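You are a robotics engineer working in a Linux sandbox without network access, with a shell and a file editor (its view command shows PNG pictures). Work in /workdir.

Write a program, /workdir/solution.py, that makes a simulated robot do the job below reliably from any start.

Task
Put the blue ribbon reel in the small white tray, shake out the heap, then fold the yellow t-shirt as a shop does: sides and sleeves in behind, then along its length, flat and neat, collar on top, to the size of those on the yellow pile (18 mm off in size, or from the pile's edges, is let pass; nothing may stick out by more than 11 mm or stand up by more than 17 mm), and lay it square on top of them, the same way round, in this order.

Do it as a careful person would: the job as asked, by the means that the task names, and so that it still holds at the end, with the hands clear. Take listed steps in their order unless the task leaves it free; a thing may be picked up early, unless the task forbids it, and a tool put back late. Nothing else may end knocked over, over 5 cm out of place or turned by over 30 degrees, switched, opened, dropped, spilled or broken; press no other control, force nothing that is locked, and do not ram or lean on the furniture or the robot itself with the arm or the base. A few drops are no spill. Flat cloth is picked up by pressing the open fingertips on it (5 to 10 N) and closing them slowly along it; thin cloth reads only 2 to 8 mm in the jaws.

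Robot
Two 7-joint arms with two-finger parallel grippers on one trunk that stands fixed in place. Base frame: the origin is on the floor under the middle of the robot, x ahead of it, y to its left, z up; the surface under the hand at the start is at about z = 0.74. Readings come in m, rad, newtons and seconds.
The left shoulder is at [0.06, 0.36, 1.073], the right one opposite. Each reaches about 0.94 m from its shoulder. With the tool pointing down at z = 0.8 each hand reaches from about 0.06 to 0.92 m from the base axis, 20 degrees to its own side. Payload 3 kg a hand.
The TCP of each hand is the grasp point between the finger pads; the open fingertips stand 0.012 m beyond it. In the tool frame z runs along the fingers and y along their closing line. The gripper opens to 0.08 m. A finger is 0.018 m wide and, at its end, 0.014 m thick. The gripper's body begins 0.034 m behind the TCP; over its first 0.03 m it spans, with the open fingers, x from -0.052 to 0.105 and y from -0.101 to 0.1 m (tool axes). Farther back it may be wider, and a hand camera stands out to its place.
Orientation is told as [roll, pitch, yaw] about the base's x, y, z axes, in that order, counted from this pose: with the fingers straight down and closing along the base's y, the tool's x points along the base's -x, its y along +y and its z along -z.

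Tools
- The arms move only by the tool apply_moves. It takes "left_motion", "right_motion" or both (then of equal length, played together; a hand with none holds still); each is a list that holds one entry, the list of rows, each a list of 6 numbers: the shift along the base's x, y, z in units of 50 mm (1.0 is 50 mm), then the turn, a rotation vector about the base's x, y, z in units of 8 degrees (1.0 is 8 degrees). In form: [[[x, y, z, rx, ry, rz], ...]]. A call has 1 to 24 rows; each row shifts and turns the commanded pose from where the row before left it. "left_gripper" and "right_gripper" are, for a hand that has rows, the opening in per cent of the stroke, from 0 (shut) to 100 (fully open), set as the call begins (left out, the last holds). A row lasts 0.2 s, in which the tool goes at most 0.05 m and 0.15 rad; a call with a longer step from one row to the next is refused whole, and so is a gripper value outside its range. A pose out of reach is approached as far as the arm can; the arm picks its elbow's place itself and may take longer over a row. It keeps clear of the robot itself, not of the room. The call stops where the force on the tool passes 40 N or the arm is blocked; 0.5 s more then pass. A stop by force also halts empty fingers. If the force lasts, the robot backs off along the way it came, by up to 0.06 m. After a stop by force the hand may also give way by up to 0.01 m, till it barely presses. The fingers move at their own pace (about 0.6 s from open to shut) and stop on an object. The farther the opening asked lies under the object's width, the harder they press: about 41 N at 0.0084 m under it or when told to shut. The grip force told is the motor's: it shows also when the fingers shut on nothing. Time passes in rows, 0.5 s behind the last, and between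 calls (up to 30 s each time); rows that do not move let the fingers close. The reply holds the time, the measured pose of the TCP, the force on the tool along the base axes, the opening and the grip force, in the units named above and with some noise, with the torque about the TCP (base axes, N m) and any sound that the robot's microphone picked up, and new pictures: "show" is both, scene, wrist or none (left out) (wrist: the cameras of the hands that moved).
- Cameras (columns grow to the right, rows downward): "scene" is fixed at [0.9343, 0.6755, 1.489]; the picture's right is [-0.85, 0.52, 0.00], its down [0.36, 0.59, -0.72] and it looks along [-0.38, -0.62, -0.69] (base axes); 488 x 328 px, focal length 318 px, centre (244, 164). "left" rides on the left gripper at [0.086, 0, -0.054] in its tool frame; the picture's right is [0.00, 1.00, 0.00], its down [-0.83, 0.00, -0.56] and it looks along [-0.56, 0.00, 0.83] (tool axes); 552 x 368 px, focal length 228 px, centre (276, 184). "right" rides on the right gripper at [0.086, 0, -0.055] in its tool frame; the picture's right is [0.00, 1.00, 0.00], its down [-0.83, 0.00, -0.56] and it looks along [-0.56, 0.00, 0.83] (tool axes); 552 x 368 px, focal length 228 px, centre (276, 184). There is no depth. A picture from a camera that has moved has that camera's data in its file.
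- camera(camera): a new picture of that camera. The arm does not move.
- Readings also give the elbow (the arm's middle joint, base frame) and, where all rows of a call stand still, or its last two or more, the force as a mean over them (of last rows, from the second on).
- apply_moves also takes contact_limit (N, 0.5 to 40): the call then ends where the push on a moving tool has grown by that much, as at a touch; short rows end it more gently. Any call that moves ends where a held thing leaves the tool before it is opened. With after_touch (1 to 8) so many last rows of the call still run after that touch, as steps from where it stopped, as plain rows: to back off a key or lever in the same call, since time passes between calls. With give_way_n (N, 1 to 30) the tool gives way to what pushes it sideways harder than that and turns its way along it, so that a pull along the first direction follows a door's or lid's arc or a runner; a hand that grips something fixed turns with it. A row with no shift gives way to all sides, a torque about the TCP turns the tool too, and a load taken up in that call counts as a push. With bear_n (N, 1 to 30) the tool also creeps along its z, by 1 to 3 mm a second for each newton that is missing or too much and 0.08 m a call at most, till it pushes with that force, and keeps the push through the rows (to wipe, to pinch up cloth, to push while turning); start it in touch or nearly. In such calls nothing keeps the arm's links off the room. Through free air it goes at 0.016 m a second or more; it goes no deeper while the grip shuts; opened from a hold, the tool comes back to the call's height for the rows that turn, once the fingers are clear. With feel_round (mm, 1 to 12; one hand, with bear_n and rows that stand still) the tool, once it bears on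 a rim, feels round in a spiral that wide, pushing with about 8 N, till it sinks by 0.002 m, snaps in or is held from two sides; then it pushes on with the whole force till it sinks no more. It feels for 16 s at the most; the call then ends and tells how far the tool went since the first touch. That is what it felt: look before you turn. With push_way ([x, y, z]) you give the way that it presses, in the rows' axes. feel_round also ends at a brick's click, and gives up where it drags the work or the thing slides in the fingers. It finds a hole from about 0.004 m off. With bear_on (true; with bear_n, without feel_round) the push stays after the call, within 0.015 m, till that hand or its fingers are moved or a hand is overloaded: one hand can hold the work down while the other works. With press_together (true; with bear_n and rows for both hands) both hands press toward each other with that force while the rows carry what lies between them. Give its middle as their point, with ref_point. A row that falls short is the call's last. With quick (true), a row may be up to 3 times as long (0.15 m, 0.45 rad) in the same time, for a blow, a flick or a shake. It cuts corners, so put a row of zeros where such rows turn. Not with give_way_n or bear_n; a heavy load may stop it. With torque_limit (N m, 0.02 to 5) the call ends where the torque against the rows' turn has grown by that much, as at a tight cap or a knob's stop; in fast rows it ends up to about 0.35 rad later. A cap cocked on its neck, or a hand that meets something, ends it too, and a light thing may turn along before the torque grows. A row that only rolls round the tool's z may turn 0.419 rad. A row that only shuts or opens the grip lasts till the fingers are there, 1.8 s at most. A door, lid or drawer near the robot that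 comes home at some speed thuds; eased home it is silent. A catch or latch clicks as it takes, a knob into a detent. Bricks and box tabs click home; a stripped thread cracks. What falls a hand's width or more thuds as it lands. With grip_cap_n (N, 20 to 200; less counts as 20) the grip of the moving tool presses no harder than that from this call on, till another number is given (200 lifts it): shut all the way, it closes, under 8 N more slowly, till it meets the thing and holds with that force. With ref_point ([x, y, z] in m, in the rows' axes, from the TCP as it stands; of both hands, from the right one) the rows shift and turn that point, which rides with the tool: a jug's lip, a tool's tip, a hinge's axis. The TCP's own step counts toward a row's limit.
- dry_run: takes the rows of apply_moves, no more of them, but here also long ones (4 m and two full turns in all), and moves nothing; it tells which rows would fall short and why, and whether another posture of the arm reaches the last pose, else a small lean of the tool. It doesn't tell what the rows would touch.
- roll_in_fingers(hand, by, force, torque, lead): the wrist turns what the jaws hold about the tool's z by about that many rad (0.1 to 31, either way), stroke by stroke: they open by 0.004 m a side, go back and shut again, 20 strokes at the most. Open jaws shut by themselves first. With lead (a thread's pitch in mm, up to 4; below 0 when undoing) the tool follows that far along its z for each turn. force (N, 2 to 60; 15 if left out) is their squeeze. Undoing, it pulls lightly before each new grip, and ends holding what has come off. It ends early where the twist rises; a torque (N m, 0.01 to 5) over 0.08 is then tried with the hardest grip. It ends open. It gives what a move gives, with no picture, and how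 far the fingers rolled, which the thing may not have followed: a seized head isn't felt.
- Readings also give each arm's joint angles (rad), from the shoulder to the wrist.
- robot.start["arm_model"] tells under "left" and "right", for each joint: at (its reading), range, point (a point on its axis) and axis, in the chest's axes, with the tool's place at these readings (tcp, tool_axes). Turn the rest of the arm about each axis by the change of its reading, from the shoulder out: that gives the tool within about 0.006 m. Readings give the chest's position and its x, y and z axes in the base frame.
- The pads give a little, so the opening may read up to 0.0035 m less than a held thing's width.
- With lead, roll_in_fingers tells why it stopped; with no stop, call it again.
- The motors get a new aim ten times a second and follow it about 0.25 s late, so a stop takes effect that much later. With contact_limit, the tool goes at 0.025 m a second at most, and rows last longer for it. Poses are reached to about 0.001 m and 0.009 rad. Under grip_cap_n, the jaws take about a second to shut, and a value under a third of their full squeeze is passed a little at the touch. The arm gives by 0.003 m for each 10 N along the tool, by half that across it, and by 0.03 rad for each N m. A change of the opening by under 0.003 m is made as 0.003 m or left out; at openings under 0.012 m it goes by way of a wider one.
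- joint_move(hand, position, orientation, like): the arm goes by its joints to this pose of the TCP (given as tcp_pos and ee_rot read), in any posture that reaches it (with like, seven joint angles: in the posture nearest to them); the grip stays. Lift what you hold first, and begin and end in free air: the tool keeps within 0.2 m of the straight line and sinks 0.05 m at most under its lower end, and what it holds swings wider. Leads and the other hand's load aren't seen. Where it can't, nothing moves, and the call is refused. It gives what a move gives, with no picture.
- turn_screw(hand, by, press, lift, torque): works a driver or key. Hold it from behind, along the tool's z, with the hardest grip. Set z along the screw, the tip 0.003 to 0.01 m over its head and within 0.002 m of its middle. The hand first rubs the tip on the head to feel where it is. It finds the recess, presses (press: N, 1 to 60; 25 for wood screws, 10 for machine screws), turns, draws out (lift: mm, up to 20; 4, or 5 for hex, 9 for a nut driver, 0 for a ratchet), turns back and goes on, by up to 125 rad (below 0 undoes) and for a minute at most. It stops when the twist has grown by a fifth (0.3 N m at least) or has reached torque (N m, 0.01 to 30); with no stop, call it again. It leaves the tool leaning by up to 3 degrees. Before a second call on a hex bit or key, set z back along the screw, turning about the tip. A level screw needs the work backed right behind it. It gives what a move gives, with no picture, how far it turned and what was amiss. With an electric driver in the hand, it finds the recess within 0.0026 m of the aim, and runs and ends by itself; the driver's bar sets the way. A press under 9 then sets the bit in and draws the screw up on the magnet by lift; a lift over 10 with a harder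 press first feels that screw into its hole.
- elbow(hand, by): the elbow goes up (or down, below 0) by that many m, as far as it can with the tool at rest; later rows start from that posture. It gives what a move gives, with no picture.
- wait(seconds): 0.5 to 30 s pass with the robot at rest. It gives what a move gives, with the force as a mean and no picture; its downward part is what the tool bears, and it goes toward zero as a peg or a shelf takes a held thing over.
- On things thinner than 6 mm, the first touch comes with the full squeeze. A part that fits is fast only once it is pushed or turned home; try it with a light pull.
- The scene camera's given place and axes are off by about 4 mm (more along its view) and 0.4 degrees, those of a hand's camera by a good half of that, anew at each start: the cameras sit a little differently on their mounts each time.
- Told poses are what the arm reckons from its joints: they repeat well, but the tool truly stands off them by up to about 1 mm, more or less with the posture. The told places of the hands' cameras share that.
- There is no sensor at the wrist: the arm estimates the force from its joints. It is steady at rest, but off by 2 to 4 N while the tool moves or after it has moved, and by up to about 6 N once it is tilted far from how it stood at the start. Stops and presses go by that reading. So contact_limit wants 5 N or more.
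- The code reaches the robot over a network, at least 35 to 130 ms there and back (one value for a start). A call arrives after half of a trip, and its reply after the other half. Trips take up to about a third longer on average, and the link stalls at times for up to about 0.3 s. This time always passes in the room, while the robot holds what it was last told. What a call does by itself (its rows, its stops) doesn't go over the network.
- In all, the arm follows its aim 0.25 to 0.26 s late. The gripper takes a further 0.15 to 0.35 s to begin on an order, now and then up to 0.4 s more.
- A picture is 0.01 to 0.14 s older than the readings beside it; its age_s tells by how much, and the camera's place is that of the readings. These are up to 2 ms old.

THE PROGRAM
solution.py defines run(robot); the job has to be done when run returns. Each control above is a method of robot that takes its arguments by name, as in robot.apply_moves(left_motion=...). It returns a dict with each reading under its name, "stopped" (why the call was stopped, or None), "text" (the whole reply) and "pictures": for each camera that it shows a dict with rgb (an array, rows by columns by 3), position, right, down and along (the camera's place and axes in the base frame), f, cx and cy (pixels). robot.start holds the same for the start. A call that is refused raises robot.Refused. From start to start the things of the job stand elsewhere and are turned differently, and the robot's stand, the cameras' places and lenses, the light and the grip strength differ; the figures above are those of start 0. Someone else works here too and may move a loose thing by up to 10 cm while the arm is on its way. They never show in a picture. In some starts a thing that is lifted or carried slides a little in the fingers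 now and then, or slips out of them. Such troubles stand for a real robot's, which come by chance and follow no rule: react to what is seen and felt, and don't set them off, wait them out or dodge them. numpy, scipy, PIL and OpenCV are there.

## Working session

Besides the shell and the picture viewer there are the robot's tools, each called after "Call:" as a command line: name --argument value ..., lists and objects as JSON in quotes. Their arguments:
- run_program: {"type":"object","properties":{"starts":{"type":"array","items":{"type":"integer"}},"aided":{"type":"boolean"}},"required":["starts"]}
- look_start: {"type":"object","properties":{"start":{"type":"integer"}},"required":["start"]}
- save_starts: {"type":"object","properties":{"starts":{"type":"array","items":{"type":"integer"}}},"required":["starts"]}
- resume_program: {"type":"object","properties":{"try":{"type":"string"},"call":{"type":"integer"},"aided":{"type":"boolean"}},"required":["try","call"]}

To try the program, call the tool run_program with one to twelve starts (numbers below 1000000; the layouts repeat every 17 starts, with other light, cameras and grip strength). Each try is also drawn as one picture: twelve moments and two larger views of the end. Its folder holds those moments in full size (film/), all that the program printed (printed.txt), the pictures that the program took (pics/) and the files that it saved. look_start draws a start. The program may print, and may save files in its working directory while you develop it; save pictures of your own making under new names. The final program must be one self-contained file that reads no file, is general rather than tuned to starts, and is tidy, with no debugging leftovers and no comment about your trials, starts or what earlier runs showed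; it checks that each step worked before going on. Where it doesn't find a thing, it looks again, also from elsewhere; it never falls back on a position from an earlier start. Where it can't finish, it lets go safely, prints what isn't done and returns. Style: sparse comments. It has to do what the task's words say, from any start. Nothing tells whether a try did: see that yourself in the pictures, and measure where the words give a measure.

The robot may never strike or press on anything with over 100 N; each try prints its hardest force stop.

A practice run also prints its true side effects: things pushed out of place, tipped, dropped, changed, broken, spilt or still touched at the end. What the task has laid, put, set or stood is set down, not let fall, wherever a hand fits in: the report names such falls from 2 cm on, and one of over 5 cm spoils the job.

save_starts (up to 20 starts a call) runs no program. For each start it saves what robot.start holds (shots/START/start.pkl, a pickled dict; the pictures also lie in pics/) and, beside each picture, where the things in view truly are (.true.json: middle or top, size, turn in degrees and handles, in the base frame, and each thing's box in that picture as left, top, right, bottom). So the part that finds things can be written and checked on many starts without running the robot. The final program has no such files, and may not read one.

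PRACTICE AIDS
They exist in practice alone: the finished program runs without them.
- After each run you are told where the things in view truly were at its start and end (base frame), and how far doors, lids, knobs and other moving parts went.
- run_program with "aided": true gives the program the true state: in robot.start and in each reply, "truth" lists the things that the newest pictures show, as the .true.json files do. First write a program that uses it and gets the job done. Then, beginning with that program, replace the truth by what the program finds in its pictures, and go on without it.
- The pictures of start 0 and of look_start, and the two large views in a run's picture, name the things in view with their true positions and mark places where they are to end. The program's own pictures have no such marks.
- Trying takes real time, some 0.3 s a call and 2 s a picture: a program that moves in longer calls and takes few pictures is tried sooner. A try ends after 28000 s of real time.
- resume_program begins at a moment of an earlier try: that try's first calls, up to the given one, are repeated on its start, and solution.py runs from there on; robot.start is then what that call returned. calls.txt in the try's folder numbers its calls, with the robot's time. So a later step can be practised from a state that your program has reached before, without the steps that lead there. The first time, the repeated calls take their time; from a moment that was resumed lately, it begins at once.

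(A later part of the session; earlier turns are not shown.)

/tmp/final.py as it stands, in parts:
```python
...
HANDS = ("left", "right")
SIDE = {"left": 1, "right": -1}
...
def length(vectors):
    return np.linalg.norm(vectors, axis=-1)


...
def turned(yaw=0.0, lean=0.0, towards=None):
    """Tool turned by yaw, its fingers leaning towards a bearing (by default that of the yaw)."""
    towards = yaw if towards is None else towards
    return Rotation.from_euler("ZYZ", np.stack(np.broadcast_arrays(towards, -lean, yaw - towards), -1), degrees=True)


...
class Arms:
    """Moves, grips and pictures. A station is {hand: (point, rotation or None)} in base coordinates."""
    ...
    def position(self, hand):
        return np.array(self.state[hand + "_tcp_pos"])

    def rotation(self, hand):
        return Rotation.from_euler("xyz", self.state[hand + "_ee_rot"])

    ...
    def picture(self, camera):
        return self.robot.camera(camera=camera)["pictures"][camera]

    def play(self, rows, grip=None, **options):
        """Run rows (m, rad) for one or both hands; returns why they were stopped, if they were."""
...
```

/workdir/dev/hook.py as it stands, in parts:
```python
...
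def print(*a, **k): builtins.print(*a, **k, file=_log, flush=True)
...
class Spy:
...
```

```bash
cd /workdir; cat src/e_shirt.py
```

```text
# Pairs of marks to hang the shirt by (the second on the same or the other side), how far it then hangs down,
# and how much less neatly it lies afterwards.
HOLDS = (("shoulder", "hem", 1, 0.37, 0.0), ("shoulder", "corner", 1, 0.39, 0.1), ("cuff", "corner", 1, 0.44, 0.6),
         ("corner", "corner", -1, 0.46, 0.0), ("cuff", "cuff", -1, 0.38, 0.7))
LINE_DROP = 0.37
STRETCH = 0.012


def bar(middle, width, angle=0.0, lean=0.0, towards=0.0):
    """Both hands side by side, their cameras outwards."""
    return {hand: (middle + at(heading(angle + 90), 0) * SIDE[hand] * width / 2,
                   turned(angle - 90 * SIDE[hand], lean, towards)) for hand in HANDS}


def apart(station, by):
    return {hand: (point + [0, by * SIDE[hand], 0], rotation) for hand, (point, rotation) in station.items()}


class Shirt:
    def __init__(self, bench, mat):
        self.bench, self.arms, self.mat = bench, bench.arms, mat
        self.side, self.zone = mat.side, mat.zone
        self.laid = None
        self.rounds = 0
        self.misses = []

    def lift(self, hand, point, opening, clear):
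        """Pick the shirt up with one hand and shake it; returns that hand."""
        arms, bench = self.arms, self.bench
        bench.park(other(hand))
        arms.pinch({hand: level(hand, point + TIP * UP, bearing(from_shoulder(hand, point)))}, opening, clear)
        top = np.array([bench.near + 0.2, min(point[1], bench.left - 0.15), 1.38])
        arms.carry(*[{hand: (place, turned(-20 * SIDE[hand]))} for place in (point + 0.16 * UP, at(top, 1.15), top)])
        arms.shake([hand], 3)
        return hand

    def lift_by_tip(self, mask):
        bench = self.bench
        line, normals = along(outlines(mask)[0], 0.003)
        merit = sharpness(mask, line) - 20 * bench.crowding(line) - 1.5 * bench.hidden(line, normals)
        for tip in sleeve_tips(mask):
            merit += 0.3 * (length(line - tip) < 0.04)
        for spot in self.misses:
            merit -= 0.5 * (length(line - spot) < 0.05)
        tips = np.column_stack([line, np.full(len(line), TABLE)])
        scores = {hand: merit - 6 * np.maximum(strain(hand, tips, turned()) - 1, 0) + 0.15 * SIDE[hand] * self.side
                  for hand in HANDS}
        hand = max(HANDS, key=lambda hand: scores[hand].max())
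        self.misses.append(inside_tip(mask, line[np.argmax(scores[hand])]))
        self.lift(hand, at(self.misses[-1], TABLE), 70 if area(mask) < 0.07 else 50, 0.011)
        self.misses.clear()
        return hand

    def set_down(self, hand, spot):
        self.arms.carry({hand: (at(spot, 1.36), turned(-20 * SIDE[hand]))})
        self.arms.move({hand: (at(spot, TABLE + 0.07), turned(-20 * SIDE[hand]))})
        self.arms.grip([hand], 70)

    def trail(self, hand):
        """Lay the shirt, hanging from one hand, out in a line."""
        near, side = self.bench.near, SIDE[hand]
        first = np.array([max(near + 0.04, 0.32), self.zone - 0.24 * side, 1.33])
        last = np.array([min(near + 0.44, 0.74), self.zone + 0.22 * side, TABLE + 0.035])
        self.arms.carry({hand: (first, turned(-38 * side))})
        self.arms.carry({hand: (last, None)}, step=0.035)
        self.arms.grip([hand], 70)

    def pair_poses(self, left, right):
        """Poses that pinch two spots, across the line between them if the arms have room, and how awkward they are."""
        angle = wrap(bearing(left - right) - 90)
        twists, leans = np.array(list(product(range(-60, 61, 20), (0, 18)))).T
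        poses, costs, low, high = [], [], [], []
        for hand, spot in zip(HANDS, (left, right)):
            point, yaws = at(spot, TABLE + TIP), angle - 90 * SIDE[hand] + twists
            rotations = Rotation.concatenate([level(hand, point, *choice)[1] for choice in zip(yaws, leans)])
            above = np.array([eased(hand, stage_of(hand, point + 0.12 * turn.apply(UP), turn)) for turn in rotations])
            poses.append((point, rotations))
            low.append(bulk(hand, np.tile(point, (len(yaws), 1)), rotations))
            high.append(bulk(hand, above[:, :3], rotation_of(above)))
            costs.append(40 * np.maximum(strain(hand, point, rotations) - 1, 0) + 40 * self.bench.crowding(spot)
                         + np.abs(twists) / 35 + leans / 100 + 0.3 * np.maximum(np.abs(yaws + 40 * SIDE[hand]) - 158, 0))
        room = np.minimum(room_between(*low), room_between(*high))
        cost = np.add.outer(*costs) + 100 * np.maximum(0.025 - room, 0)
        best = np.unravel_index(cost.argmin(), cost.shape)
        awkward = cost[best] + abs(angle) / 500 + 0.3 * max(abs(angle) - 108, 0) + 50 * max(0.23 - length(left - right), 0)
        return {hand: (point, rotations[index]) for hand, (point, rotations), index in zip(HANDS, poses, best)}, awkward

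    def take(self, poses, opening=45):
        self.arms.move(apart(lifted(poses, 0.96), 0.04), grip=opening)
        self.arms.pinch(poses, opening)

    def span(self):
        left, right = self.arms.position("left"), self.arms.position("right")
        return (left + right) / 2, length(left - right), wrap(bearing(left - right) - 90)

    def hang(self, top, most, angle=0.0):
        """Lift the shirt by both hands, draw it taut and shake it out; returns the hands' spacing."""
        middle, width, first = self.span()
        self.arms.carry(self.arms.shifted(0.09 * UP),
                        *[bar(at(middle + (top - middle) * part, TABLE + (top[2] - TABLE) * up), width,
                              first + (angle - first) * part) for part, up in ((0.4, 0.55), (0.7, 0.8), (1, 1))])
        if most > width + 0.015:
            count = int(np.ceil((most - width) / 0.02))
            hand = hand_on(-np.sign(top[1]))
            row = np.r_[heading(angle + 90) * SIDE[hand] * (most - width) / count, 0, 0, 0, 0]
            taut = self.arms.play({hand: [row] * count}, contact_limit=7)
            width = self.span()[1] - (0.015 if taut else 0)
            self.arms.carry(bar(top, width, angle))
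        self.arms.shake(HANDS)
        return width

    def lay(self, first, end, width, drop, angle=0.0, lean=0):
        """Draw the hanging shirt down onto the table, on the way from the first point to the end."""
        top, way = TABLE + drop + 0.025, unit(end - first)
        self.arms.carry(*[bar(at(first, top), width, angle)] * 5, step=0.04)
        self.arms.carry(bar(at(first + (end - first) * 0.6, top - 0.67 * (top - 0.785)), width, angle),
                        bar(at(end - 0.04 * way, TABLE + 0.045), width, angle, lean / 2, bearing(-way)),
                        bar(at(end, TABLE + 0.03), width, angle, lean, bearing(-way)), step=0.035)

    def stroke_off(self, way):
        """Let go of a fold, stroking it outwards."""
        arms = self.arms
        arms.grip(HANDS, 30)
        upright = {hand: (arms.position(hand) + at(way * 0.02, 0.11), turned(-90 * SIDE[hand])) for hand in HANDS}
        arms.move(arms.shifted(at(way * 0.04, 0)), arms.shifted(at(way * 0.045, 0.035)), upright, step=0.03)

    def spread(self, poses, most, drop):
        """One round of shaking out: take two points, let the shirt hang and lay it out afresh."""
        arms, near = self.arms, self.bench.near
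        self.take(poses, 50)
        far = max(near + 0.04, 0.34) + drop
        width = self.hang(np.array([max(far - drop + 0.03, 0.4), self.zone, TABLE + drop + 0.07]), most)
        aside = abs(self.zone) + 0.36 - width / 2
        far = min(far, 0.83, 0.06 + np.sqrt(0.86 ** 2 - aside ** 2))
        self.lay(np.array([max(0.27, far - drop - 0.04), self.zone]), np.array([far, self.zone]), width, drop)
        arms.grip(HANDS, 55)
        arms.move(arms.shifted([0.015, 0, 0.05]), arms.shifted([0.015, 0, 0.11]))

    def start_afresh(self, mask):
        self.rounds = 0
        self.trail(self.lift_by_tip(mask))
        self.laid = "in a line"

    def spread_by_tips(self, mask, laid):
        """Take the ends of a line of cloth; the next time, the end that hung lowest and the tip that trails it."""
        line = outlines(mask)[0][::3]
        spans = cdist(line, line)
        if laid in HANDS:
            tips = farthest(line, [-1, 0.35 * SIDE[laid]]), farthest(line, [0.8, SIDE[laid]])
        elif laid == "in a line" and spans.max() > 0.42:
            tips = sorted(line[list(np.unravel_index(spans.argmax(), spans.shape))], key=lambda tip: tip[0])
        else:
            return self.start_afresh(mask)
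        near, far = (inside_tip(mask, tip) for tip in tips)
        choices = {"left": self.pair_poses(near, far), "right": self.pair_poses(far, near)}
        hand = min(choices, key=lambda hand: choices[hand][1])
        if choices[hand][1] > 3.5:
            return self.start_afresh(mask)
        self.spread(choices[hand][0], 0.62, 0.44)
        self.laid = None if laid in HANDS else hand
        return None

    def best_hold(self, grasps, face_up):
        """The hold that best leads on to a shirt lying face up with its collar to the chosen side."""
        choices = []
        for first, second, same, drop, untidy in HOLDS:
            for side in (1, -1):
                pair = grasps[first, side], grasps[second, side * same]
                for left, right in (pair, pair[::-1]):
                    across = unit(left.own - right.own)
                    turns_over = (left.own + right.own) @ [across[1], -across[0]] < 0
                    collar = across[0] * self.side
                    rounds = 2.6 if collar < -0.7 else 1.3 if collar < 0.7 else float(face_up == turns_over)
                    poses, awkward = self.pair_poses(left.spot, right.spot)
                    doubt = left.doubt + right.doubt
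                    choices.append((rounds + untidy + awkward + 3 * doubt, doubt + awkward / 4, face_up != turns_over,
                                    (poses, length(left.own - right.own), drop)))
        return min(choices, key=lambda choice: choice[0])[1:]

    def fold_near_side(self, poses, most):
        """Lift the shirt by the line of the fold, so that the side hangs behind it, and lay it on that side."""
        angle = -self.mat.SLANT * self.side
        way = heading(angle)
        end = self.mat.folding_place - FOLDS.mean() * way - [0, 0.01 * self.side]
        self.take(poses)
        width = self.hang(at(end + 0.16 * way, TABLE + LINE_DROP + 0.06), most, angle)
        self.lay(end + min(LINE_DROP + 0.04, 0.86 - end[0]) * way, end, width + STRETCH, LINE_DROP, angle, 22)
        self.stroke_off(-way)

    def look_closely(self):
        x, y = self.mat.folding_place
        return self.bench.look_at_shirt(y, 0.17, x + 0.03)

    def fold_far_side(self):
        """Tuck the far side under in the same way; returns the strip."""
        near = self.side
        mask, flower = self.look_closely()
        lie = fit_shirt(mask, folded(near))
        if not shows_print(flower, lie):
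            raise Trouble("the shirt does not lie face up")
        edge, stray = edge_line(mask, lie, near)
        offsets = near * np.polyval(edge, ENDS)
        if lie.overlap < 0.89 or stray > 0.012 or np.abs(offsets - WIDTHS / 2).max() > 0.018:
            raise Trouble("the first side is not folded neatly")
        spots = [inside_edge(mask, placed(lie, [end, near * fold]), np.sign(end) * heading(lie.yaw))
                 for end, fold in zip(ENDS, offsets - WIDTHS)]
        self.take(self.pair_poses(*sorted(spots, key=lambda spot: -spot[1]))[0])
        middle, width, angle = self.span()
        inward = -heading(angle)
        path = ((0.01, 0.05, 0), (0.08, 0.135, 0), (0.15, 0.175, 0), (0.19, 0.175, 0), (0.19, 0.175, 0),
                (0.17, 0.15, 0), (0.10, 0.09, 6), (0.04, 0.045, 15), (0.005, 0.031, 22))
        self.arms.carry(*[bar(at(middle[:2] + inward * way, TABLE + up), width + STRETCH, angle, lean, angle + 180)
                          for way, up, lean in path], step=0.028)
        self.stroke_off(-inward)
        return find_strip(self.look_closely()[0], lie.yaw)

    def work_on(self, mask, flower):
        """Take the next step with the shirt as it lies; returns the strip once both sides are folded."""
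        laid, self.laid = self.laid, None
        self.rounds += 1
        if self.rounds > 8:
            return self.start_afresh(mask)
        lie = fit_shirt(mask)
        if area(mask) < 0.085 or lie.match < 0.38:
            return self.spread_by_tips(mask, laid)
        grasps = {(mark, side): find_grasp(mask, lie, mark, side) for mark in MARKS for side in (1, -1)}
        face_up = shows_print(flower, lie) or (laid == "face up" and lie.overlap < 0.86)
        line = grasps["shoulder", self.side], grasps["hem", self.side]
        poses, awkward = self.pair_poses(*[grasp.spot for grasp in line[::self.side]])
        if max(grasp.doubt for grasp in line) < 0.3 and awkward < 1 and lie.overlap > 0.68:
            width = length(line[0].own - line[1].own)
            if face_up:
                self.fold_near_side(poses, width)
                return self.fold_far_side()
            ends_face_up, hold = True, (poses, width, LINE_DROP)
        else:
            doubt, ends_face_up, hold = self.best_hold(grasps, face_up)
            if doubt > 1.1 and lie.overlap < 0.75:
                return self.spread_by_tips(mask, laid)
        self.spread(*hold)
        self.laid = "face up" if ends_face_up else None
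        return None

    def let_go(self):
        """Lay down whatever a hand still holds, and open both."""
        arms = self.arms
        holders = [hand for hand in HANDS if arms.holding([hand]) and arms.position(hand)[2] > TABLE + 0.15]
        try:
            if len(holders) == 1:
                self.bench.park(other(holders[0]))
                arms.rise(holders, 1.3)
                self.trail(holders[0])
            elif holders:
                arms.move({hand: (at(arms.position(hand), TABLE + 0.1), None) for hand in HANDS})
        except Trouble as trouble:
            print("Letting go where the hands are:", trouble)
        arms.grip(HANDS, 70)

    def make_room(self, mask):
        """Clear the table for spreading the shirt."""
        for _ in range(8):
            route = self.mat.route_past(mask)
            if route:
                return self.mat.bring_aside(route)
            try:
                self.set_down(self.lift_by_tip(mask), self.mat.free_spot()[0])
            except Trouble as trouble:
                print("Trying the heap again:", trouble)
                self.arms.grip(HANDS, 70)
            mask, _ = self.bench.look_at_shirt(0, 0.25)
        raise Trouble("the heap could not be moved")

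    def shake_out_and_fold_sides(self):
        for _ in range(26):
            mask, flower = self.bench.look_at_shirt(self.zone)
            try:
                strip = self.work_on(mask, flower)
                if strip:
                    return strip
            except Trouble as trouble:
                print("Shaking the shirt out again:", trouble)
                self.rounds += 1
                self.let_go()
        raise Trouble("the shirt would not lie flat")

    def across(self, middle, strip, sideways, before=None, raised=0.0):
        """Both hands on a line across the strip, at its edges, one behind the other."""
        far, near, outward = hand_on(-self.side), hand_on(self.side), strip.yaw - 90 * self.side
        offset = (strip.size[1] / 2 - 0.005) * heading(outward)
        tips = {far: middle + at(offset, raised), near: middle - at(offset, 0)}
        return tandem(tips, {far: outward + 180, near: outward}, {far: sideways[0], near: sideways[1]}, before)

    def take_middle(self, strip):
        """Pinch both edges of the strip, the far one first, which then leans out of the way; returns the poses."""
        arms, far, near = self.arms, hand_on(-self.side), hand_on(self.side)
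        outward = strip.yaw - 90 * self.side
        edge = strip.centre + (strip.size[1] / 2 - 0.005) * heading(outward)
        first = {far: level(far, at(edge, TABLE + TIP), outward + 180, 10)}
        station = self.across(at(strip.centre, TABLE), strip, (24, 0), raised=0.022)
        second = {near: station[near]}
        for hand in (near, far):
            arms.reset(hand)
        arms.move(apart(lifted(first | second, 1.0), 0.16), grip=55)
        arms.right_elbows()
        arms.pinch(first, 55, clear=0.016)
        arms.carry({far: station[far]}, step=0.02)
        arms.move(apart(lifted(second, 0.9), 0.13), lifted(second, 0.87))
        arms.pinch(second, 55, clear=0.016)
        return station

    def length_fold(self, strip, pile, first):
        """From the strip's middle low over the hem half, which rolls under, until the fold lies on the pile's."""
        end = placed(pile, [0.019 - PILE_SIZE[0] / 2, 0])
        run, turn = length(end - strip.centre), wrap(pile.yaw - strip.yaw)
        stations = [first]
        for way, height, sideways in ((0, 0.038, 24), (0, 0.075, 24), (0.05, 0.085, 24), (0.18, 0.085, 20),
                                      (0.32, 0.095, 16), (run - 0.13, 0.095, 16), (run - 0.06, 0.09, 16), (run, 0.08, 16)):
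            part = np.clip((way - 0.05) / 0.2, 0, 1)
            point = (1 - part) * placed(strip, [-way, 0]) + part * (end + heading(pile.yaw) * (run - way))
            stations.append(self.across(at(point, TABLE + height), strip._replace(yaw=strip.yaw + turn * part),
                                        [sideways] * 2, stations[-1]))
        return stations[1:]

    def pat(self, hand, pile):
        """Press the fold and the rolled sides flat."""
        spots = ((-0.072, 0), (-0.072, 1), (0.05, 1), (0.05, -1), (-0.072, -1))
        stations = []
        for forward, side in spots:
            point, rotation = level(hand, at(placed(pile, [forward, 0.083 * side]), PILE_TOP + 0.011 + TIP),
                                    pile.yaw + 90 * self.side)
            stations += [{hand: (point + up * UP, rotation)} for up in (0.04, 0.04, 0, 0, 0, 0.04)]
        self.arms.move(*stations, grip=55)

    def release(self, onward):
        """Open both hands on the strip and take them out of each other's way."""
        arms = self.arms
        arms.grip(HANDS, 40)
        clear = arms.shifted(at(onward, 0.09))
        arms.move(arms.shifted(at(onward, 0.005)), clear, step=0.03)
        arms.move(apart(clear, 0.14))

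    def fold_onto_pile(self, strip):
        """Fold the strip along its length, the hem half under, and draw it onto the pile."""
        for _ in range(3):
            self.mat.bring_to(strip)
            try:
                strip = strip._replace(centre=placed(strip, [-0.006, 0]))
                station = self.take_middle(strip)
                break
            except Trouble as trouble:
                print("Taking the strip again:", trouble)
                self.release(np.zeros(2))
                strip = find_strip(self.look_closely()[0], strip.yaw)
        else:
            raise Trouble("the strip could not be taken")
        pile = self.bench.pile
        try:
            self.arms.carry(*self.length_fold(strip, pile, station), step=0.028)
        finally:
            self.release(-0.035 * heading(pile.yaw))
        self.bench.park(hand_on(self.side))
        self.pat(hand_on(-self.side), pile)

    def check_packet(self):
        bench = self.bench
        mat, pile = bench.mat, bench.pile
        pictures = bench.look_at_pile(mat)
        pile = pile._replace(centre=pile.centre + bench.mat.centre - mat.centre)
        if bench.shirt_in(pictures) or max(packet_errors(pictures, pile)) > 0.018:
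            raise Trouble("the shirt does not lie square on the pile")

    def take_back(self):
        """Lift the shirt from wherever it has got to, put it on the table and move the mat aside."""
        bench = self.bench
        for forward in (0.08, 0, -0.08, 0.04):
            pictures = bench.views(0, 0.25)
            bench.note_pile(pictures, bench.mat)
            loose = bench.shirt_in(pictures)
            try:
                if loose and bench.crowding(outlines(grown(loose[0], -0.004))[0]).min() == 0:
                    hand = self.lift_by_tip(loose[0])
                else:
                    hand = self.lift(hand_on(-self.side), at(placed(bench.pile, [forward, 0]), PILE_TOP), 70, 0.04)
                self.set_down(hand, np.array([bench.near + 0.25, self.zone]))
                return self.mat.bring(self.mat.aside, self.mat.corner, 0.02, 6)
            except Trouble as trouble:
                print("Taking the shirt back again:", trouble)
                self.let_go()
        raise Trouble("the shirt could not be taken back")

    def fold_and_stack(self, heap):
        self.make_room(heap)
        for tries_left in (3, 2, 1, 0):
            strip = self.shake_out_and_fold_sides()
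            try:
                self.fold_onto_pile(strip)
                return self.check_packet()
            except Trouble as trouble:
                if not tries_left:
                    raise
                print("Folding the shirt again:", trouble)
            self.take_back()
```

```bash
cd /workdir; cat src/f_run.py; cat dev/build.sh; cat dev/full.py; cat dev/x41.py; cat dev/hook.py dev/trace.py 2>/dev/null | head -200
```

```text
def attempt(step, undone):
    try:
        step()
        return True
    except Trouble as trouble:
        print(f"Not done: {undone} ({trouble}).")
        return False


def fold_shirt(bench):
    heap, _ = bench.look_at_shirt(0.1, 0.25)
    mat = min(Mat(bench, 1), Mat(bench, -1), key=lambda mat: mat.bother(heap))
    shirt = Shirt(bench, mat)
    try:
        shirt.fold_and_stack(heap)
    except Trouble:
        shirt.let_go()
        raise
    finally:
        attempt(mat.bring_home, "the pile is not back in its place")


def run(robot):
    arms = Arms(robot)
    bench = Bench(arms)
    if attempt(Reel(bench).move_to_tray, "the reel is not in the tray, and the shirt is not folded"):
        attempt(lambda: fold_shirt(bench), "the shirt does not lie folded on the pile")
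    attempt(lambda: arms.rise(HANDS, 1.0), "the hands are not clear")
#!/bin/sh
cd /workdir; cat src/*.py dev/hook.py dev/trace.py "$@" > solution.py; python3 -m py_compile solution.py && rm -rf __pycache__
_cp = Shirt.check_packet
def _cp2(self):
    pile = self.bench.pile
    tell(self.arms, pile, 'patted')
    return _cp(self)
Shirt.check_packet = _cp2
_lf0 = Shirt.length_fold
def _lf2(self, strip, *a):
    print('GAPS', self.arms.gap('left'), self.arms.gap('right')); return _lf0(self, strip, *a)
Shirt.length_fold = _lf2

def tell(arms, frame, tag):
    arms.picture('scene')
    for t in arms.robot.truth or []:
        if t['name'] == 'yellow t-shirt':
            L = lambda ps: ' '.join('(%4d %4d %3d)' % (*np.round(local(frame, p[:2]) * 1000), round((p[2] - TABLE) * 1000)) for p in ps)
            print('T', tag, 'own', L(t['own_corners']), 'neck', L([t['neck']]), 'corners', L(sorted(t['corners'], key=lambda p: tuple(np.sign(local(frame, p[:2]) - local(frame, t['centre'][:2]))))), 'top', t['top_z'], 'real %.0f' % (time.time() - _T0))
STRIP = Box(np.array([0.585, -0.134]), -84.0, np.array([0.49, 0.195]))
PILE = Box(np.array([0.538, 0.285]), -83.3, PILE_SIZE); MAT = Box(np.array([0.539, 0.284]), -83.3, MAT_SIZE)
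def probe(arms, u, out, opening, force, inset, yaw=0):
    hand = 'left' if out > 0 else 'right'
    outward = STRIP.yaw + 90
    p = placed(STRIP, [u, out * (0.0975 - 0.0165 * u - inset)])
    pose = {hand: level(hand, at(p, TABLE + TIP), outward + (180 if out > 0 else 0) + yaw, 6)}
    arms.move(lifted(pose, 0.9), grip=opening)
    arms.pinch(pose, opening, clear=0.016, force=force)
    g0 = arms.gap(hand); z = arms.position(hand)[2]
    arms.move(arms.shifted([0, 0, 0.05], [hand]), step=0.028); g1 = arms.gap(hand)
    arms.move(arms.shifted([0, 0, -0.04], [hand]), step=0.028)
    arms.grip([hand], opening)
    arms.rise([hand], 0.9)
    print('P u %.2f out %d open %d force %d inset %.3f yaw %d: z %.3f gap %.4f -> %.4f real %.0f' % (u, out, opening, force, inset, yaw, z, g0, g1, time.time() - _T0))
def fold_trial(robot, opening=90, reach=0.085, end=0.032, onward=0.035, shift=0.0, force=7, low=0.08, src=('040_start29', 144), strip=STRIP, pat=True, wide=0.085, h=(0.075, 0.085, 0.085, 0.095), log=False):
    global REACH_OUT
    arms, bench, mat, shirt = restore(robot, *src)
    try:
        REACH_OUT = reach
        pile = bench.pile = PILE; bench.mat = MAT; self = shirt
        strip = strip._replace(centre=placed(strip, [0, shift]))
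        far, near = hand_on(-self.side), hand_on(self.side)
        outward = strip.yaw - 90 * self.side
        first = {far: level(far, at(strip.centre + REACH_OUT * heading(outward), TABLE + TIP), outward + 180, 10)}
        station = self.across(at(strip.centre, TABLE), strip.yaw, (24, 0), raised=0.022)
        second = {near: station[near]}
        for hand in (near, far): arms.reset(hand)
        arms.move(apart(lifted(first | second, 1.0), 0.16), grip=opening)
        arms.right_elbows()
        arms.pinch(first, opening, clear=0.016, force=force); g = [arms.gap(far)]
        arms.carry({far: station[far]}, step=0.02); g.append(arms.gap(far))
        arms.move(apart(lifted(second, 0.9), 0.13), lifted(second, 0.87))
        arms.pinch(second, opening, clear=0.016, force=force); g.append(arms.gap(near))
        tell(arms, strip, 'pinched')
        goal = placed(pile, [end - PILE_SIZE[0] / 2, 0])
        run, turn = length(goal - strip.centre), wrap(pile.yaw - strip.yaw)
        stations = [station]; REACH_OUT = wide
        for way, height, sideways in ((0, 0.038, 24), (0, h[0], 24), (0.05, h[1], 24), (0.18, h[2], 20),
                                      (0.29, h[3], 16), (run - 0.13, 0.095, 16), (run - 0.06, 0.09, 16), (run, low, 16)):
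            part = np.clip((way - 0.05) / 0.2, 0, 1)
            point = (1 - part) * placed(strip, [-way, 0]) + part * (goal + heading(pile.yaw) * (run - way))
            stations.append(self.across(at(point, TABLE + height), strip.yaw + turn * part, [sideways] * 2, stations[-1]))
        if log:
            for i in range(1, 9, 2): arms.carry(*stations[i:i + 2], step=0.028); tell(arms, strip, i + 1)
        else: arms.carry(*stations[1:], step=0.028)
        g += [arms.gap(far), arms.gap(near)]
        print('GAPS far %.4f %.4f near %.4f end far %.4f near %.4f' % tuple(g))
        self.release(-onward * heading(pile.yaw))
        tell(arms, pile, 'laid')
        if pat:
            bench.park(near); self.pat(far, pile); tell(arms, pile, 'patted')
        look(arms, bench)
    except Exception: print(traceback.format_exc())
    return arms, bench, mat, shirt
def look(arms, bench):
    packet_errors(bench.look_at_pile(MAT), PILE)
def nudge(arms, hand, side, us, face=0.099, opening=35, yaw=None):
    stations = []
    for u in us:
        for v, z in ((0.145, 0.045), (0.145, -0.008), (0.113, -0.008), (0.113, 0.003), (face, 0.003), (face, 0.003), (face + 0.008, 0.045)):
            stations.append({hand: level(hand, at(placed(PILE, [u, side * (v + 0.009)]), PILE_TOP + z + TIP), yaw, 0, -12, 12)})
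    arms.move(lifted(stations[0], 0.9), grip=opening)
    arms.move(*stations, step=0.02)
    arms.rise([hand], 0.9)
def profile(mask, frame, tag):
    P = local(frame, outlines(mask)[0]); out = []
    for sgn in (1, -1):
        out.append([int(round(1000 * (sgn * P[np.abs(P[:, 0] - u) < 0.006, 1]).max())) for u in np.linspace(-0.22, 0.2, 8)])
    print('PROFILE', tag, out[0], out[1], 'width', np.add(*out).tolist())
_fs = find_strip
def find_strip(mask, yaw):
    profile(mask, enclosing(outlines(mask)[0], yaw), 'strip')
    return _fs(mask, yaw)
_el = edge_line
def edge_line(mask, frame, side, *a):
    if isinstance(frame, Lie): profile(mask, frame, 'half')
    return _el(mask, frame, side, *a)


import builtins, os, time
_log = open('log.txt', 'a')
_T0 = time.time()
def print(*a, **k): builtins.print(*a, **k, file=_log, flush=True)
def startno(): return int(os.getcwd().split('start')[-1].split('_')[0])
_n = [0]; LIMIT = [3000]
class Spy:
    def __init__(s, r): s.r = r; s.Refused = r.Refused; s.start = r.start; s.truth = None
    def __getattr__(s, name):
        def call(**k):
            if time.time() - _T0 > LIMIT[0] and name == 'camera': raise RuntimeError('dev time limit')
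            r = getattr(s.r, name)(**k); _n[0] += 1
            if r.get('truth') and name == 'camera': s.truth = r['truth']
            if name == 'apply_moves':
                extra = [l for l in r['text'].split('\n') if ': [' not in l and 'finger_' not in l and not l.startswith('time') and not l.startswith('stops so far') and l.strip()]
                print('  #%d t=%.1f' % (_n[0], r['time']), ' '.join('%s=%s' % (a[:7], b) for a, b in k.items() if 'motion' not in a), *['%s %s %s F%s g%.4f' % (h[0], np.round(r[h+'_tcp_pos'], 3).tolist(), np.round(np.degrees(r[h+'_ee_rot'])).astype(int).tolist(), r[h+'_ft_force'], r[h+'_finger_gap']) for h in HANDS if h+'_motion' in k], r['stopped'] or '', ' / '.join(extra)[:260])
            elif name != 'camera': print('  #%d t=%.1f %s %s' % (_n[0], r.get('time', 0), name, k if name != 'dry_run' else ''), *([r['text'][-150:].replace('\n', ' / ')] if name in ('joint_move',) else []))
            return r
        return call
def truth(arms, tag='', names=('yellow t-shirt',)):
    for t in arms.robot.truth or []:
        if t['name'] in names and 'centre' in t:
            print('TRUE', tag, t['name'], {k: t[k] for k in ('own_corners', 'neck', 'lies_open', 'top_z', 'centre', 'yaw', 'corners') if k in t}, 'real %.0f' % (time.time() - _T0))
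def dump(tag, pictures, marks=(), lines=(), z=TABLE + 0.004):
    maps = [Map(p, z) for p in pictures]
    w = sum(m.seen[..., None] * 1.0 for m in maps)
    im = np.ascontiguousarray((sum(m.rgb * m.seen[..., None] for m in maps) / np.maximum(w, 1)).astype('u1'))
    for l in lines: cv2.polylines(im, [np.round(cells(l)).astype('i4')], True, (0, 0, 255), 1)
    for p in marks: cv2.circle(im, tuple(np.round(cells(p[:2])).astype(int).tolist()), 4, (255, 0, 0), -1)
    im = im[50:420, 280:900][::-1, ::-1].copy()
    cv2.putText(im, 's%d %s' % (startno(), tag), (4, 360), 0, 0.55, (255, 255, 255), 1)
    cv2.imwrite('v%03d_%s.png' % (_n[0], tag.split()[0]), im[..., ::-1])


import pickle, traceback, functools
_objs = {}
def _short(v):
    if isinstance(v, Box): return 'Box(%s,%.1f,%s)' % (np.round(v.centre, 3).tolist(), v.yaw, np.round(v.size, 3).tolist())
    if isinstance(v, Lie): return 'Lie(%s,%.1f,m%.2f,ov%.3f)' % (np.round(v.centre, 3).tolist(), v.yaw, v.match, v.overlap)
    if isinstance(v, np.ndarray): return 'mask(%.3f)' % area(v) if v.shape == SHAPE else str(np.round(v, 3).tolist()) if v.size < 7 else 'arr'
    if isinstance(v, (float, np.floating)): return '%.3f' % v
    if isinstance(v, Rotation): return 'R'
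    if isinstance(v, dict): return 'pic' if 'rgb' in v else '{' + ','.join('%s:%s' % (str(k)[:7], _short(x)) for k, x in list(v.items())[:2]) + '}'
    if isinstance(v, (list, tuple)): return '(' + ','.join(map(_short, v[:3])) + ')'
    return str(v)[:30]
def _wrap(owner, name, result=False):
    f = owner[name] if isinstance(owner, dict) else getattr(owner, name)
    @functools.wraps(f)
    def g(*a, **k):
        args = a if isinstance(owner, dict) else a[1:]
        if not isinstance(owner, dict): _objs[owner.__name__] = a[0]
        if not result: print('>', name, *map(_short, args), 'real %.0f' % (time.time() - _T0))
        r = f(*a, **k)
        if result: print('=', name, _short(r))
        return r
    if isinstance(owner, dict): owner[name] = g
    else: setattr(owner, name, g)
for _c, _names in ((Bench, 'survey look_at_pile'), (Reel, 'pick put'), (Mat, 'bring slide'), (Shirt, 'make_room start_afresh lift_by_tip set_down trail spread spread_by_tips fold_near_side fold_far_side let_go fold_onto_pile work_on take_back take_middle check_packet lift')):
    for _m in _names.split(): _wrap(_c, _m)
for _m in 'fit_shirt find_strip edge_line packet_errors'.split(): _wrap(globals(), _m, True)
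_wrap(Shirt, 'best_hold', True); _wrap(Reel, 'seen_in', True)
_views = Bench.views
def _views2(self, *a, **k):
    r = _views(self, *a, **k)
    dump('view #%d' % _n[0], r)
    truth(self.arms, names=('yellow t-shirt', 'grey pile mat'))
    _objs['Bench'] = self
    _save()
    return r
def _save():
    pickle.dump({c: {k: tuple(v) if isinstance(v, Box) else v for k, v in vars(o).items() if k not in ('arms', 'bench', 'mat', 'robot', 'state') or isinstance(v, Box)} for c, o in _objs.items() if c != 'Arms'}, open('state%03d.pkl' % _n[0], 'wb'))
Bench.views = _views2
_note = Bench.note_pile
def _note2(self, *p):
    r = _note(self, *p); print('= pile', r, _short(self.mat), _short(self.pile), 'near/left', self.near, self.left); _save(); return r
Bench.note_pile = _note2
def restore(robot, folder, call):
    _n[0] += call
    S = pickle.load(open(sorted(f for f in __import__('glob').glob('/workdir/runs/%s/state*.pkl' % folder) if int(f[-7:-4]) <= call)[-1], 'rb'))
    arms = Arms(Spy(robot)); bench = Bench(arms)
    def fill(o, d): vars(o).update({k: Box(*v) if isinstance(v, tuple) and len(v) == 3 else v for k, v in d.items()})
    fill(bench, S['Bench'])
    if 'Mat' in S:
        keep = bench.mat; bench.mat = Box(*S['Mat']['home']); mat = Mat(bench, S['Mat']['side']); bench.mat = keep
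    else: mat = Mat(bench, 1)
    shirt = Shirt(bench, mat); fill(shirt, {k: v for k, v in S.get('Shirt', {}).items() if k not in ('side', 'zone')})
    _objs.update(Bench=bench, Mat=mat, Shirt=shirt)
    return arms, bench, mat, shirt
_run = run
def run(robot):
    try: _run(Spy(robot))
    except Exception: print(traceback.format_exc())
```

```bash
cd /workdir; ls runs | tail -20; ls runs/049_start36 | head -50; ls runs/049_start36/film; grep -n -i "block\|stopped\|force on" runs/049_start36/log.txt | cut -c1-420 | head -20; cat runs/049_start36/printed.txt | head -30
```

```text
035_start1
035_start12
036_start1
037_start1
038_start1
039_start1
040_start29
040_start32
041_start29
042_start29
043_start29
044_start29
045_start29
046_start29
047_start29
048_start29
049_start34
049_start36
049_start40
049_start44
calls.txt
film
film.png
log.txt
pics
printed.txt
solution.py
state004.pkl
state024.pkl
state033.pkl
state037.pkl
state051.pkl
state066.pkl
state081.pkl
state095.pkl
state108.pkl
state123.pkl
state136.pkl
state149.pkl
state165.pkl
state180.pkl
state194.pkl
state212.pkl
state226.pkl
state241.pkl
state254.pkl
state269.pkl
state283.pkl
state297.pkl
state311.pkl
state325.pkl
state339.pkl
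state353.pkl
state370.pkl
state386.pkl
state400.pkl
state415.pkl
v004_view.png
v024_view.png
v033_view.png
v037_view.png
v051_view.png
v066_view.png
v081_view.png
v095_view.png
v108_view.png
v123_view.png
v136_view.png
v149_view.png
v165_view.png
00_0s.png
01_37s.png
02_78s.png
03_107s.png
04_155s.png
05_228s.png
06_327s.png
07_455s.png
08_628s.png
09_738s.png
10_862s.png
11_1007s.png
21:  #18 t=24.5 contact=5 r [0.654, -0.434, 0.759] [0, 0, -7] F[-0.5, -0.6, 0.0] g0.0495 stopped in row 7 (right hand): the force on the tool changed by as much as was asked; the commanded pose now lies on the row's line, as far along as the tool got stopped in row 7 (right hand): the force on the tool changed by as much as was asked; the commanded pose now lies on the row's line, as far along as the tool got
74:  #57 t=119.6 contact=7 r [0.401, -0.151, 1.246] [0, 0, 90] F[1.8, 5.4, -1.4] g0.0048 stopped in row 5 (right hand): the force on the tool changed by as much as was asked; the commanded pose now lies on the row's line, as far along as the tool got stopped in row 5 (right hand): the force on the tool changed by as much as was asked; the commanded pose now lies on the row's line, as far along as the tool got
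112:  #88 t=195.4  l [0.699, 0.316, 1.152] [0, 0, -97] F[-0.7, -0.2, 0.1] g0.0035 r [0.649, -0.1, 1.152] [0, 0, 83] F[-2.3, 2.2, -1.7] g0.0020 stopped in row 5 (left hand): the arm was blocked; the commanded pose is now the measured one the left wrist leant on something, up to 45 N / stopped in row 5 (left hand): the arm was blocked; the commanded pose is now the measured one
113:Shaking the shirt out again: a move was stopped: stopped in row 5 (left hand): the arm was blocked; the commanded pose is now the measured one
151:  #114 t=260.1 contact=7 r [0.401, -0.111, 1.247] [0, 0, 90] F[1.4, 3.5, -1.9] g0.0042 stopped in row 3 (right hand): the force on the tool changed by as much as was asked; the commanded pose now lies on the row's line, as far along as the tool got stopped in row 3 (right hand): the force on the tool changed by as much as was asked; the commanded pose now lies on the row's line, as far along as the tool got
208:  #156 t=371.4 contact=7 r [0.399, -0.188, 1.246] [0, 0, 90] F[-0.4, 5.4, -0.1] g0.0042 stopped in row 5 (right hand): the force on the tool changed by as much as was asked; the commanded pose now lies on the row's line, as far along as the tool got stopped in row 5 (right hand): the force on the tool changed by as much as was asked; the commanded pose now lies on the row's line, as far along as the tool got
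268:  #205 t=479.3  l [0.698, 0.321, 1.153] [0, 0, -97] F[0.0, 0.7, 0.0] g0.0033 r [0.648, -0.105, 1.15] [0, 0, 83] F[1.5, 1.1, -3.5] g0.0026 stopped in row 5 (left hand): the arm was blocked; the commanded pose is now the measured one the left wrist leant on something, up to 127 N / stopped in row 5 (left hand): the arm was blocked; the commanded pose is now the measured one
269:Shaking the shirt out again: a move was stopped: stopped in row 5 (left hand): the arm was blocked; the commanded pose is now the measured one
308:  #232 t=550.4 contact=7 r [0.4, -0.215, 1.245] [0, 0, 90] F[0.5, 7.2, -1.9] g0.0042 stopped in row 8 (right hand): the force on the tool changed by as much as was asked; the commanded pose now lies on the row's line, as far along as the tool got stopped in row 8 (right hand): the force on the tool changed by as much as was asked; the commanded pose now lies on the row's line, as far along as the tool got
472:  #359 t=862.2 contact=7 r [0.4, -0.19, 1.246] [0, 0, 90] F[0.8, 4.9, -1.9] g0.0037 stopped in row 7 (right hand): the force on the tool changed by as much as was asked; the commanded pose now lies on the row's line, as far along as the tool got stopped in row 7 (right hand): the force on the tool changed by as much as was asked; the commanded pose now lies on the row's line, as far along as the tool got
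530:  #407 t=970.1  l [0.715, 0.319, 1.149] [0, 0, -97] F[-1.1, -0.4, -1.3] g0.0033 r [0.665, -0.107, 1.15] [0, 0, 83] F[0.6, -0.4, -0.7] g0.0029 stopped in row 6 (left hand): the force on the tool passed its limit at 40 N (the readings are from after the stop); the commanded pose is now the measured one the left wrist leant on something, up to 36 N / stopped in row 6 (left hand): the force on the tool passed its lim
531:Shaking the shirt out again: a move was stopped: stopped in row 6 (left hand): the force on the tool passed its limit at 40 N (the readings are from after the stop); the commanded pose is now the measured one
```

```bash
cd /workdir; ls; ls shots | head -30; ls shots/2; python3 - <<'E'
import json,glob
for s in range(17):
    try:
        d=json.load(open(glob.glob(f'shots/{s}/pics/*scene.true.json')[0]))
    except Exception as e:
        print(s,e); continue
    th=d if isinstance(d,list) else d.get('things',d)
    print(s,[(t['name'],t.get('centre') or t.get('top'),t.get('size')) for t in th if t['name'] not in ('yellow t-shirt','blue ribbon reel','small white tray','grey pile mat') and 'pile' not in t['name'] and 'folded' not in t['name']])
E
```

```text
dev
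pics
runs
shots
solution.py
src
start0
0
1
10
11
12
13
14
15
16
2
3
4
5
6
7
8
9
pics
start.pkl
0 []
1 []
2 []
3 []
4 []
5 []
6 []
7 []
8 []
9 [('blue linen napkin', [0.627, -0.76, 0.76], None)]
10 []
11 []
12 []
13 []
14 []
15 []
16 []
```

```bash
cd /workdir; ls runs/049_start36/film runs/049_start36/pics | head -80; sed -n 98,116p runs/049_start36/log.txt | cut -c1-330; grep -h "leant\|knock\|struck\|rammed" runs/*/log.txt | cut -c1-400 | head -20; grep -l "leant" runs/*/log.txt
```

```text
runs/049_start36/film:
00_0s.png
01_37s.png
02_78s.png
03_107s.png
04_155s.png
05_228s.png
06_327s.png
07_455s.png
08_628s.png
09_738s.png
10_862s.png
11_1007s.png

runs/049_start36/pics:
000_left.json
000_left.png
000_right.json
000_right.png
000_scene.json
000_scene.png
003_left.json
003_left.png
004_right.json
004_right.png
008_right.json
008_right.png
010_right.json
010_right.png
017_right.json
017_right.png
019_right.json
019_right.png
025_right.json
025_right.png
028_left.json
028_left.png
029_right.json
029_right.png
041_left.json
041_left.png
042_right.json
042_right.png
045_left.json
045_left.png
046_right.json
046_right.png
065_left.json
065_left.png
066_right.json
066_right.png
085_left.json
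085_left.png
086_right.json
086_right.png
103_left.json
103_left.png
104_right.json
104_right.png
120_left.json
120_left.png
121_right.json
121_right.png
136_left.json
136_left.png
137_right.json
137_right.png
153_left.json
153_left.png
154_right.json
154_right.png
168_left.json
168_left.png
169_right.json
169_right.png
183_left.json
183_left.png
184_right.json
184_right.png
201_left.json
  #77 t=168.9  l [0.815, 0.3, 0.881] [0, 0, -90] F[-0.1, 0.4, -0.8] g0.0442 r [0.816, -0.002, 0.878] [-16, -8, 91] F[1.0, 0.2, -2.5] g0.0438  
  #78 t=172.1 left_gr=100.0 right_g=100.0 l [0.461, 0.348, 1.22] [0, 10, 0] F[1.2, 0.2, -1.2] g0.0801 r [0.46, -0.05, 1.222] [0, 10, -1] F[0.3, -0.2, -1.9] g0.0796  
  #79 t=173.2 elbow {'hand': 'left', 'by': 0.3}
TRUE  yellow t-shirt {'own_corners': [[0.797, -0.018, 0.756], [0.805, 0.306, 0.75], [0.465, 0.412, 0.741], [0.519, -0.044, 0.741]], 'neck': [0.373, 0.149, 0.742], 'lies_open': 0.88, 'top_z': 0.773, 'centre': [0.59, 0.158, 0.745], 'corners': [[0.393, 0.04, 0.742], [0.813, -0.011, 0.756], [0.819, 0.317, 0.752], [0.465, 0.412, 0.74
= pile True Box([0.432, -0.323],83.6,[0.3, 0.25]) Box([0.43, -0.321],83.6,[0.244, 0.215]) near/left 0.248 0.5820000000000001
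> work_on mask(0.162) mask(0.004) real 514
= fit_shirt Lie([0.596, 0.16],179.4,m0.81,ov0.924)
> fold_near_side {left:([0.397, 0.069, 0.752],R),right:([0.81, 0.063, 0.752],R)} 0.423 real 514
  #82 t=179.5 left_gr=45.0 right_g=45.0 l [0.396, 0.11, 0.961] [0, 0, -1] F[-1.0, 1.4, 0.0] g0.0363 r [0.81, 0.022, 0.96] [1, 34, 180] F[1.2, 0.6, -1.8] g0.0356  
  #83 t=181.6 left_gr=45.0 right_g=45.0 l [0.397, 0.069, 0.763] [0, 0, -1] F[-0.9, 0.4, 0.3] g0.0363 r [0.803, 0.063, 0.763] [-5, 41, 177] F[1.9, 1.1, 0.5] g0.0356  
  #84 t=183.0 bear_n=7 l [0.397, 0.069, 0.755] [0, 0, -1] F[-0.7, -0.3, 3.8] g0.0363 r [0.809, 0.065, 0.761] [-5, 41, 177] F[-2.1, 0.8, 6.4] g0.0356  
  #85 t=185.9 bear_n=7 left_gr=0.0 right_g=0.0 l [0.397, 0.069, 0.755] [0, 0, -1] F[1.2, 1.6, 7.4] g0.0037 r [0.812, 0.064, 0.76] [-5, 41, 178] F[1.1, -1.6, 8.2] g0.0020  
  #86 t=191.3  l [0.58, 0.328, 1.167] [0, 0, -97] F[-0.9, -0.5, -0.3] g0.0035 r [0.53, -0.084, 1.164] [0, 0, 83] F[-1.1, -0.3, -1.3] g0.0020  
  #87 t=193.9 quick=True l [0.58, 0.329, 1.167] [0, 0, -97] F[1.1, 0.9, -1.7] g0.0035 r [0.53, -0.084, 1.165] [0, 0, 83] F[-1.2, 0.2, -0.7] g0.0020  
  #88 t=195.4  l [0.699, 0.316, 1.152] [0, 0, -97] F[-0.7, -0.2, 0.1] g0.0035 r [0.649, -0.1, 1.152] [0, 0, 83] F[-2.3, 2.2, -1.7] g0.0020 stopped in row 5 (left hand): the arm was blocked; the commanded pose is now the measured one the left wrist leant on something, up to 45 N / stopped in row 5 (left hand): the arm was blocked
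Shaking the shirt out again: a move was stopped: stopped in row 5 (left hand): the arm was blocked; the commanded pose is now the measured one
> let_go real 586
  #89 t=197.6  l [0.699, 0.316, 0.838] [0, 0, -97] F[-1.2, -0.1, 0.5] g0.0035 r [0.649, -0.102, 0.838] [0, 0, 83] F[1.0, 1.1, -1.5] g0.0020  the left wrist leant on something, up to 11 N
  #90 t=199.5 left_gr=70.0 right_g=70.0 l [0.699, 0.316, 0.838] [0, 0, -97] F[-1.3, 0.0, 0.7] g0.0557 r [0.649, -0.102, 0.838] [0, 0, 83] F[1.1, 1.1, -1.3] g0.0561  
  #117 t=256.1 {'bear_n': 7} l [0.451, 0.171, 0.755] [0, 0, -89] F[-0.8, -0.2, 1.1] g0.0358 r [0.458, -0.255, 0.762] [0, 0, 90] F[-1.6, -0.4, 0.5] g0.0355  the left forearm leant on something, up to 17 N
  #118 t=262.9 {'bear_n': 7, 'left_gripper': 0.0, 'right_gripper': 0.0} l [0.452, 0.171, 0.755] [0, 0, -89] F[-2.2, -0.3, 9.9] g0.0048 r [0.459, -0.253, 0.755] [0, 0, 91] F[-1.7, 0.5, 7.2] g0.0000  the left forearm leant on something, up to 38 N / hardest press of base, trunk or arm so far: 38 N
  #88 t=195.4  l [0.699, 0.316, 1.152] [0, 0, -97] F[-0.7, -0.2, 0.1] g0.0035 r [0.649, -0.1, 1.152] [0, 0, 83] F[-2.3, 2.2, -1.7] g0.0020 stopped in row 5 (left hand): the arm was blocked; the commanded pose is now the measured one the left wrist leant on something, up to 45 N / stopped in row 5 (left hand): the arm was blocked; the commanded pose is now the measured one
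  #89 t=197.6  l [0.699, 0.316, 0.838] [0, 0, -97] F[-1.2, -0.1, 0.5] g0.0035 r [0.649, -0.102, 0.838] [0, 0, 83] F[1.0, 1.1, -1.5] g0.0020  the left wrist leant on something, up to 11 N
  #205 t=479.3  l [0.698, 0.321, 1.153] [0, 0, -97] F[0.0, 0.7, 0.0] g0.0033 r [0.648, -0.105, 1.15] [0, 0, 83] F[1.5, 1.1, -3.5] g0.0026 stopped in row 5 (left hand): the arm was blocked; the commanded pose is now the measured one the left wrist leant on something, up to 127 N / stopped in row 5 (left hand): the arm was blocked; the commanded pose is now the measured one
  #206 t=481.4  l [0.698, 0.32, 0.84] [0, 0, -97] F[0.1, -0.2, 1.1] g0.0033 r [0.647, -0.106, 0.841] [0, 0, 83] F[-1.3, -1.0, -1.7] g0.0026  the left wrist leant on something, up to 5 N
  #407 t=970.1  l [0.715, 0.319, 1.149] [0, 0, -97] F[-1.1, -0.4, -1.3] g0.0033 r [0.665, -0.107, 1.15] [0, 0, 83] F[0.6, -0.4, -0.7] g0.0029 stopped in row 6 (left hand): the force on the tool passed its limit at 40 N (the readings are from after the stop); the commanded pose is now the measured one the left wrist leant on something, up to 36 N / stopped in row 6 (left hand): the force on the too
  #408 t=972.9  l [0.715, 0.318, 0.841] [-1, 0, -97] F[0.1, 0.4, -1.0] g0.0033 r [0.662, -0.108, 0.84] [0, 0, 83] F[0.5, -0.4, 0.5] g0.0029  the left wrist leant on something, up to 23 N
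runs/019_start9/log.txt
runs/049_start36/log.txt
```

View /workdir/runs/049_start36/film/04_155s.png

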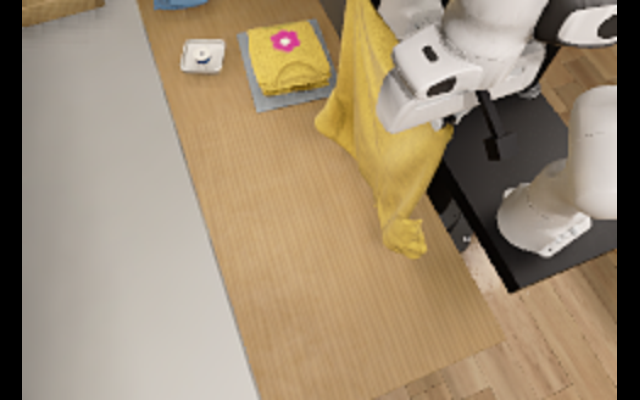

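```bash
cd /workdir; cat > dev/e50.py <<'E'
def run(robot):
    try:
        arms = Arms(Spy(robot))
        def go(st):
            now = {h: (arms.position(h), arms.rotation(h)) for h in st}
            n = max(int(np.ceil(max(length(p - now[h][0]) / 0.045, (r * now[h][1].inv()).magnitude() / 0.14))) for h, (p, r) in st.items())
            arms.play({h: [np.r_[(p - now[h][0]) / n, (r * now[h][1].inv()).as_rotvec() / n]] * n for h, (p, r) in st.items()})
        go({h: (np.array([0.5, 0.3 * SIDE[h], 1.15]), turned(0, 0)) for h in HANDS})
        go({h: (np.array([0.55, 0.3 * SIDE[h], 1.2]), turned(0, 55)) for h in HANDS})
        for h in HANDS: arms.picture(h)
    except Exception: print(traceback.format_exc())
E
sh dev/build.sh dev/e50.py; python3 - <<'E'
import json
for s in range(17):
    d=json.load(open(f'/workdir/shots/{s}/pics/000_scene.json'))
    print(s, d.get('position'), d.get('along'))
E
```

```text
0 [0.9343, 0.6755, 1.489] [-0.3786, -0.6162, -0.6907]
1 [0.8097, 0.453, 1.742] [-0.2004, -0.4304, -0.8801]
2 [0.196, 0.7713, 1.5647] [0.3301, -0.6244, -0.708]
3 [0.437, 0.9112, 1.7101] [0.0157, -0.802, -0.5971]
4 [0.7977, 0.7937, 1.4306] [-0.2133, -0.7489, -0.6275]
5 [0.961, 1.0255, 1.6487] [-0.3064, -0.7326, -0.6078]
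6 [0.8708, 0.8248, 1.4863] [-0.3011, -0.667, -0.6815]
7 [0.034, -0.7539, 1.5637] [0.5641, 0.5838, -0.5839]
8 [0.0301, 0.7935, 1.444] [0.5414, -0.6712, -0.5064]
9 [0.388, 0.5477, 1.5484] [-0.0623, -0.7217, -0.6893]
10 [0.9779, 0.9171, 1.674] [-0.2572, -0.7296, -0.6336]
11 [0.7044, 0.5677, 1.6836] [-0.1006, -0.5734, -0.8131]
12 [0.8719, 0.2724, 1.6969] [-0.3735, -0.4715, -0.7989]
13 [0.74, 0.6604, 1.6768] [-0.1932, -0.5548, -0.8092]
14 [-0.3846, 1.0101, 2.0669] [0.5342, -0.5538, -0.6387]
15 [0.5784, 0.5981, 1.5196] [-0.0133, -0.7724, -0.635]
16 [0.7605, 0.613, 1.6287] [-0.1714, -0.602, -0.7799]
```

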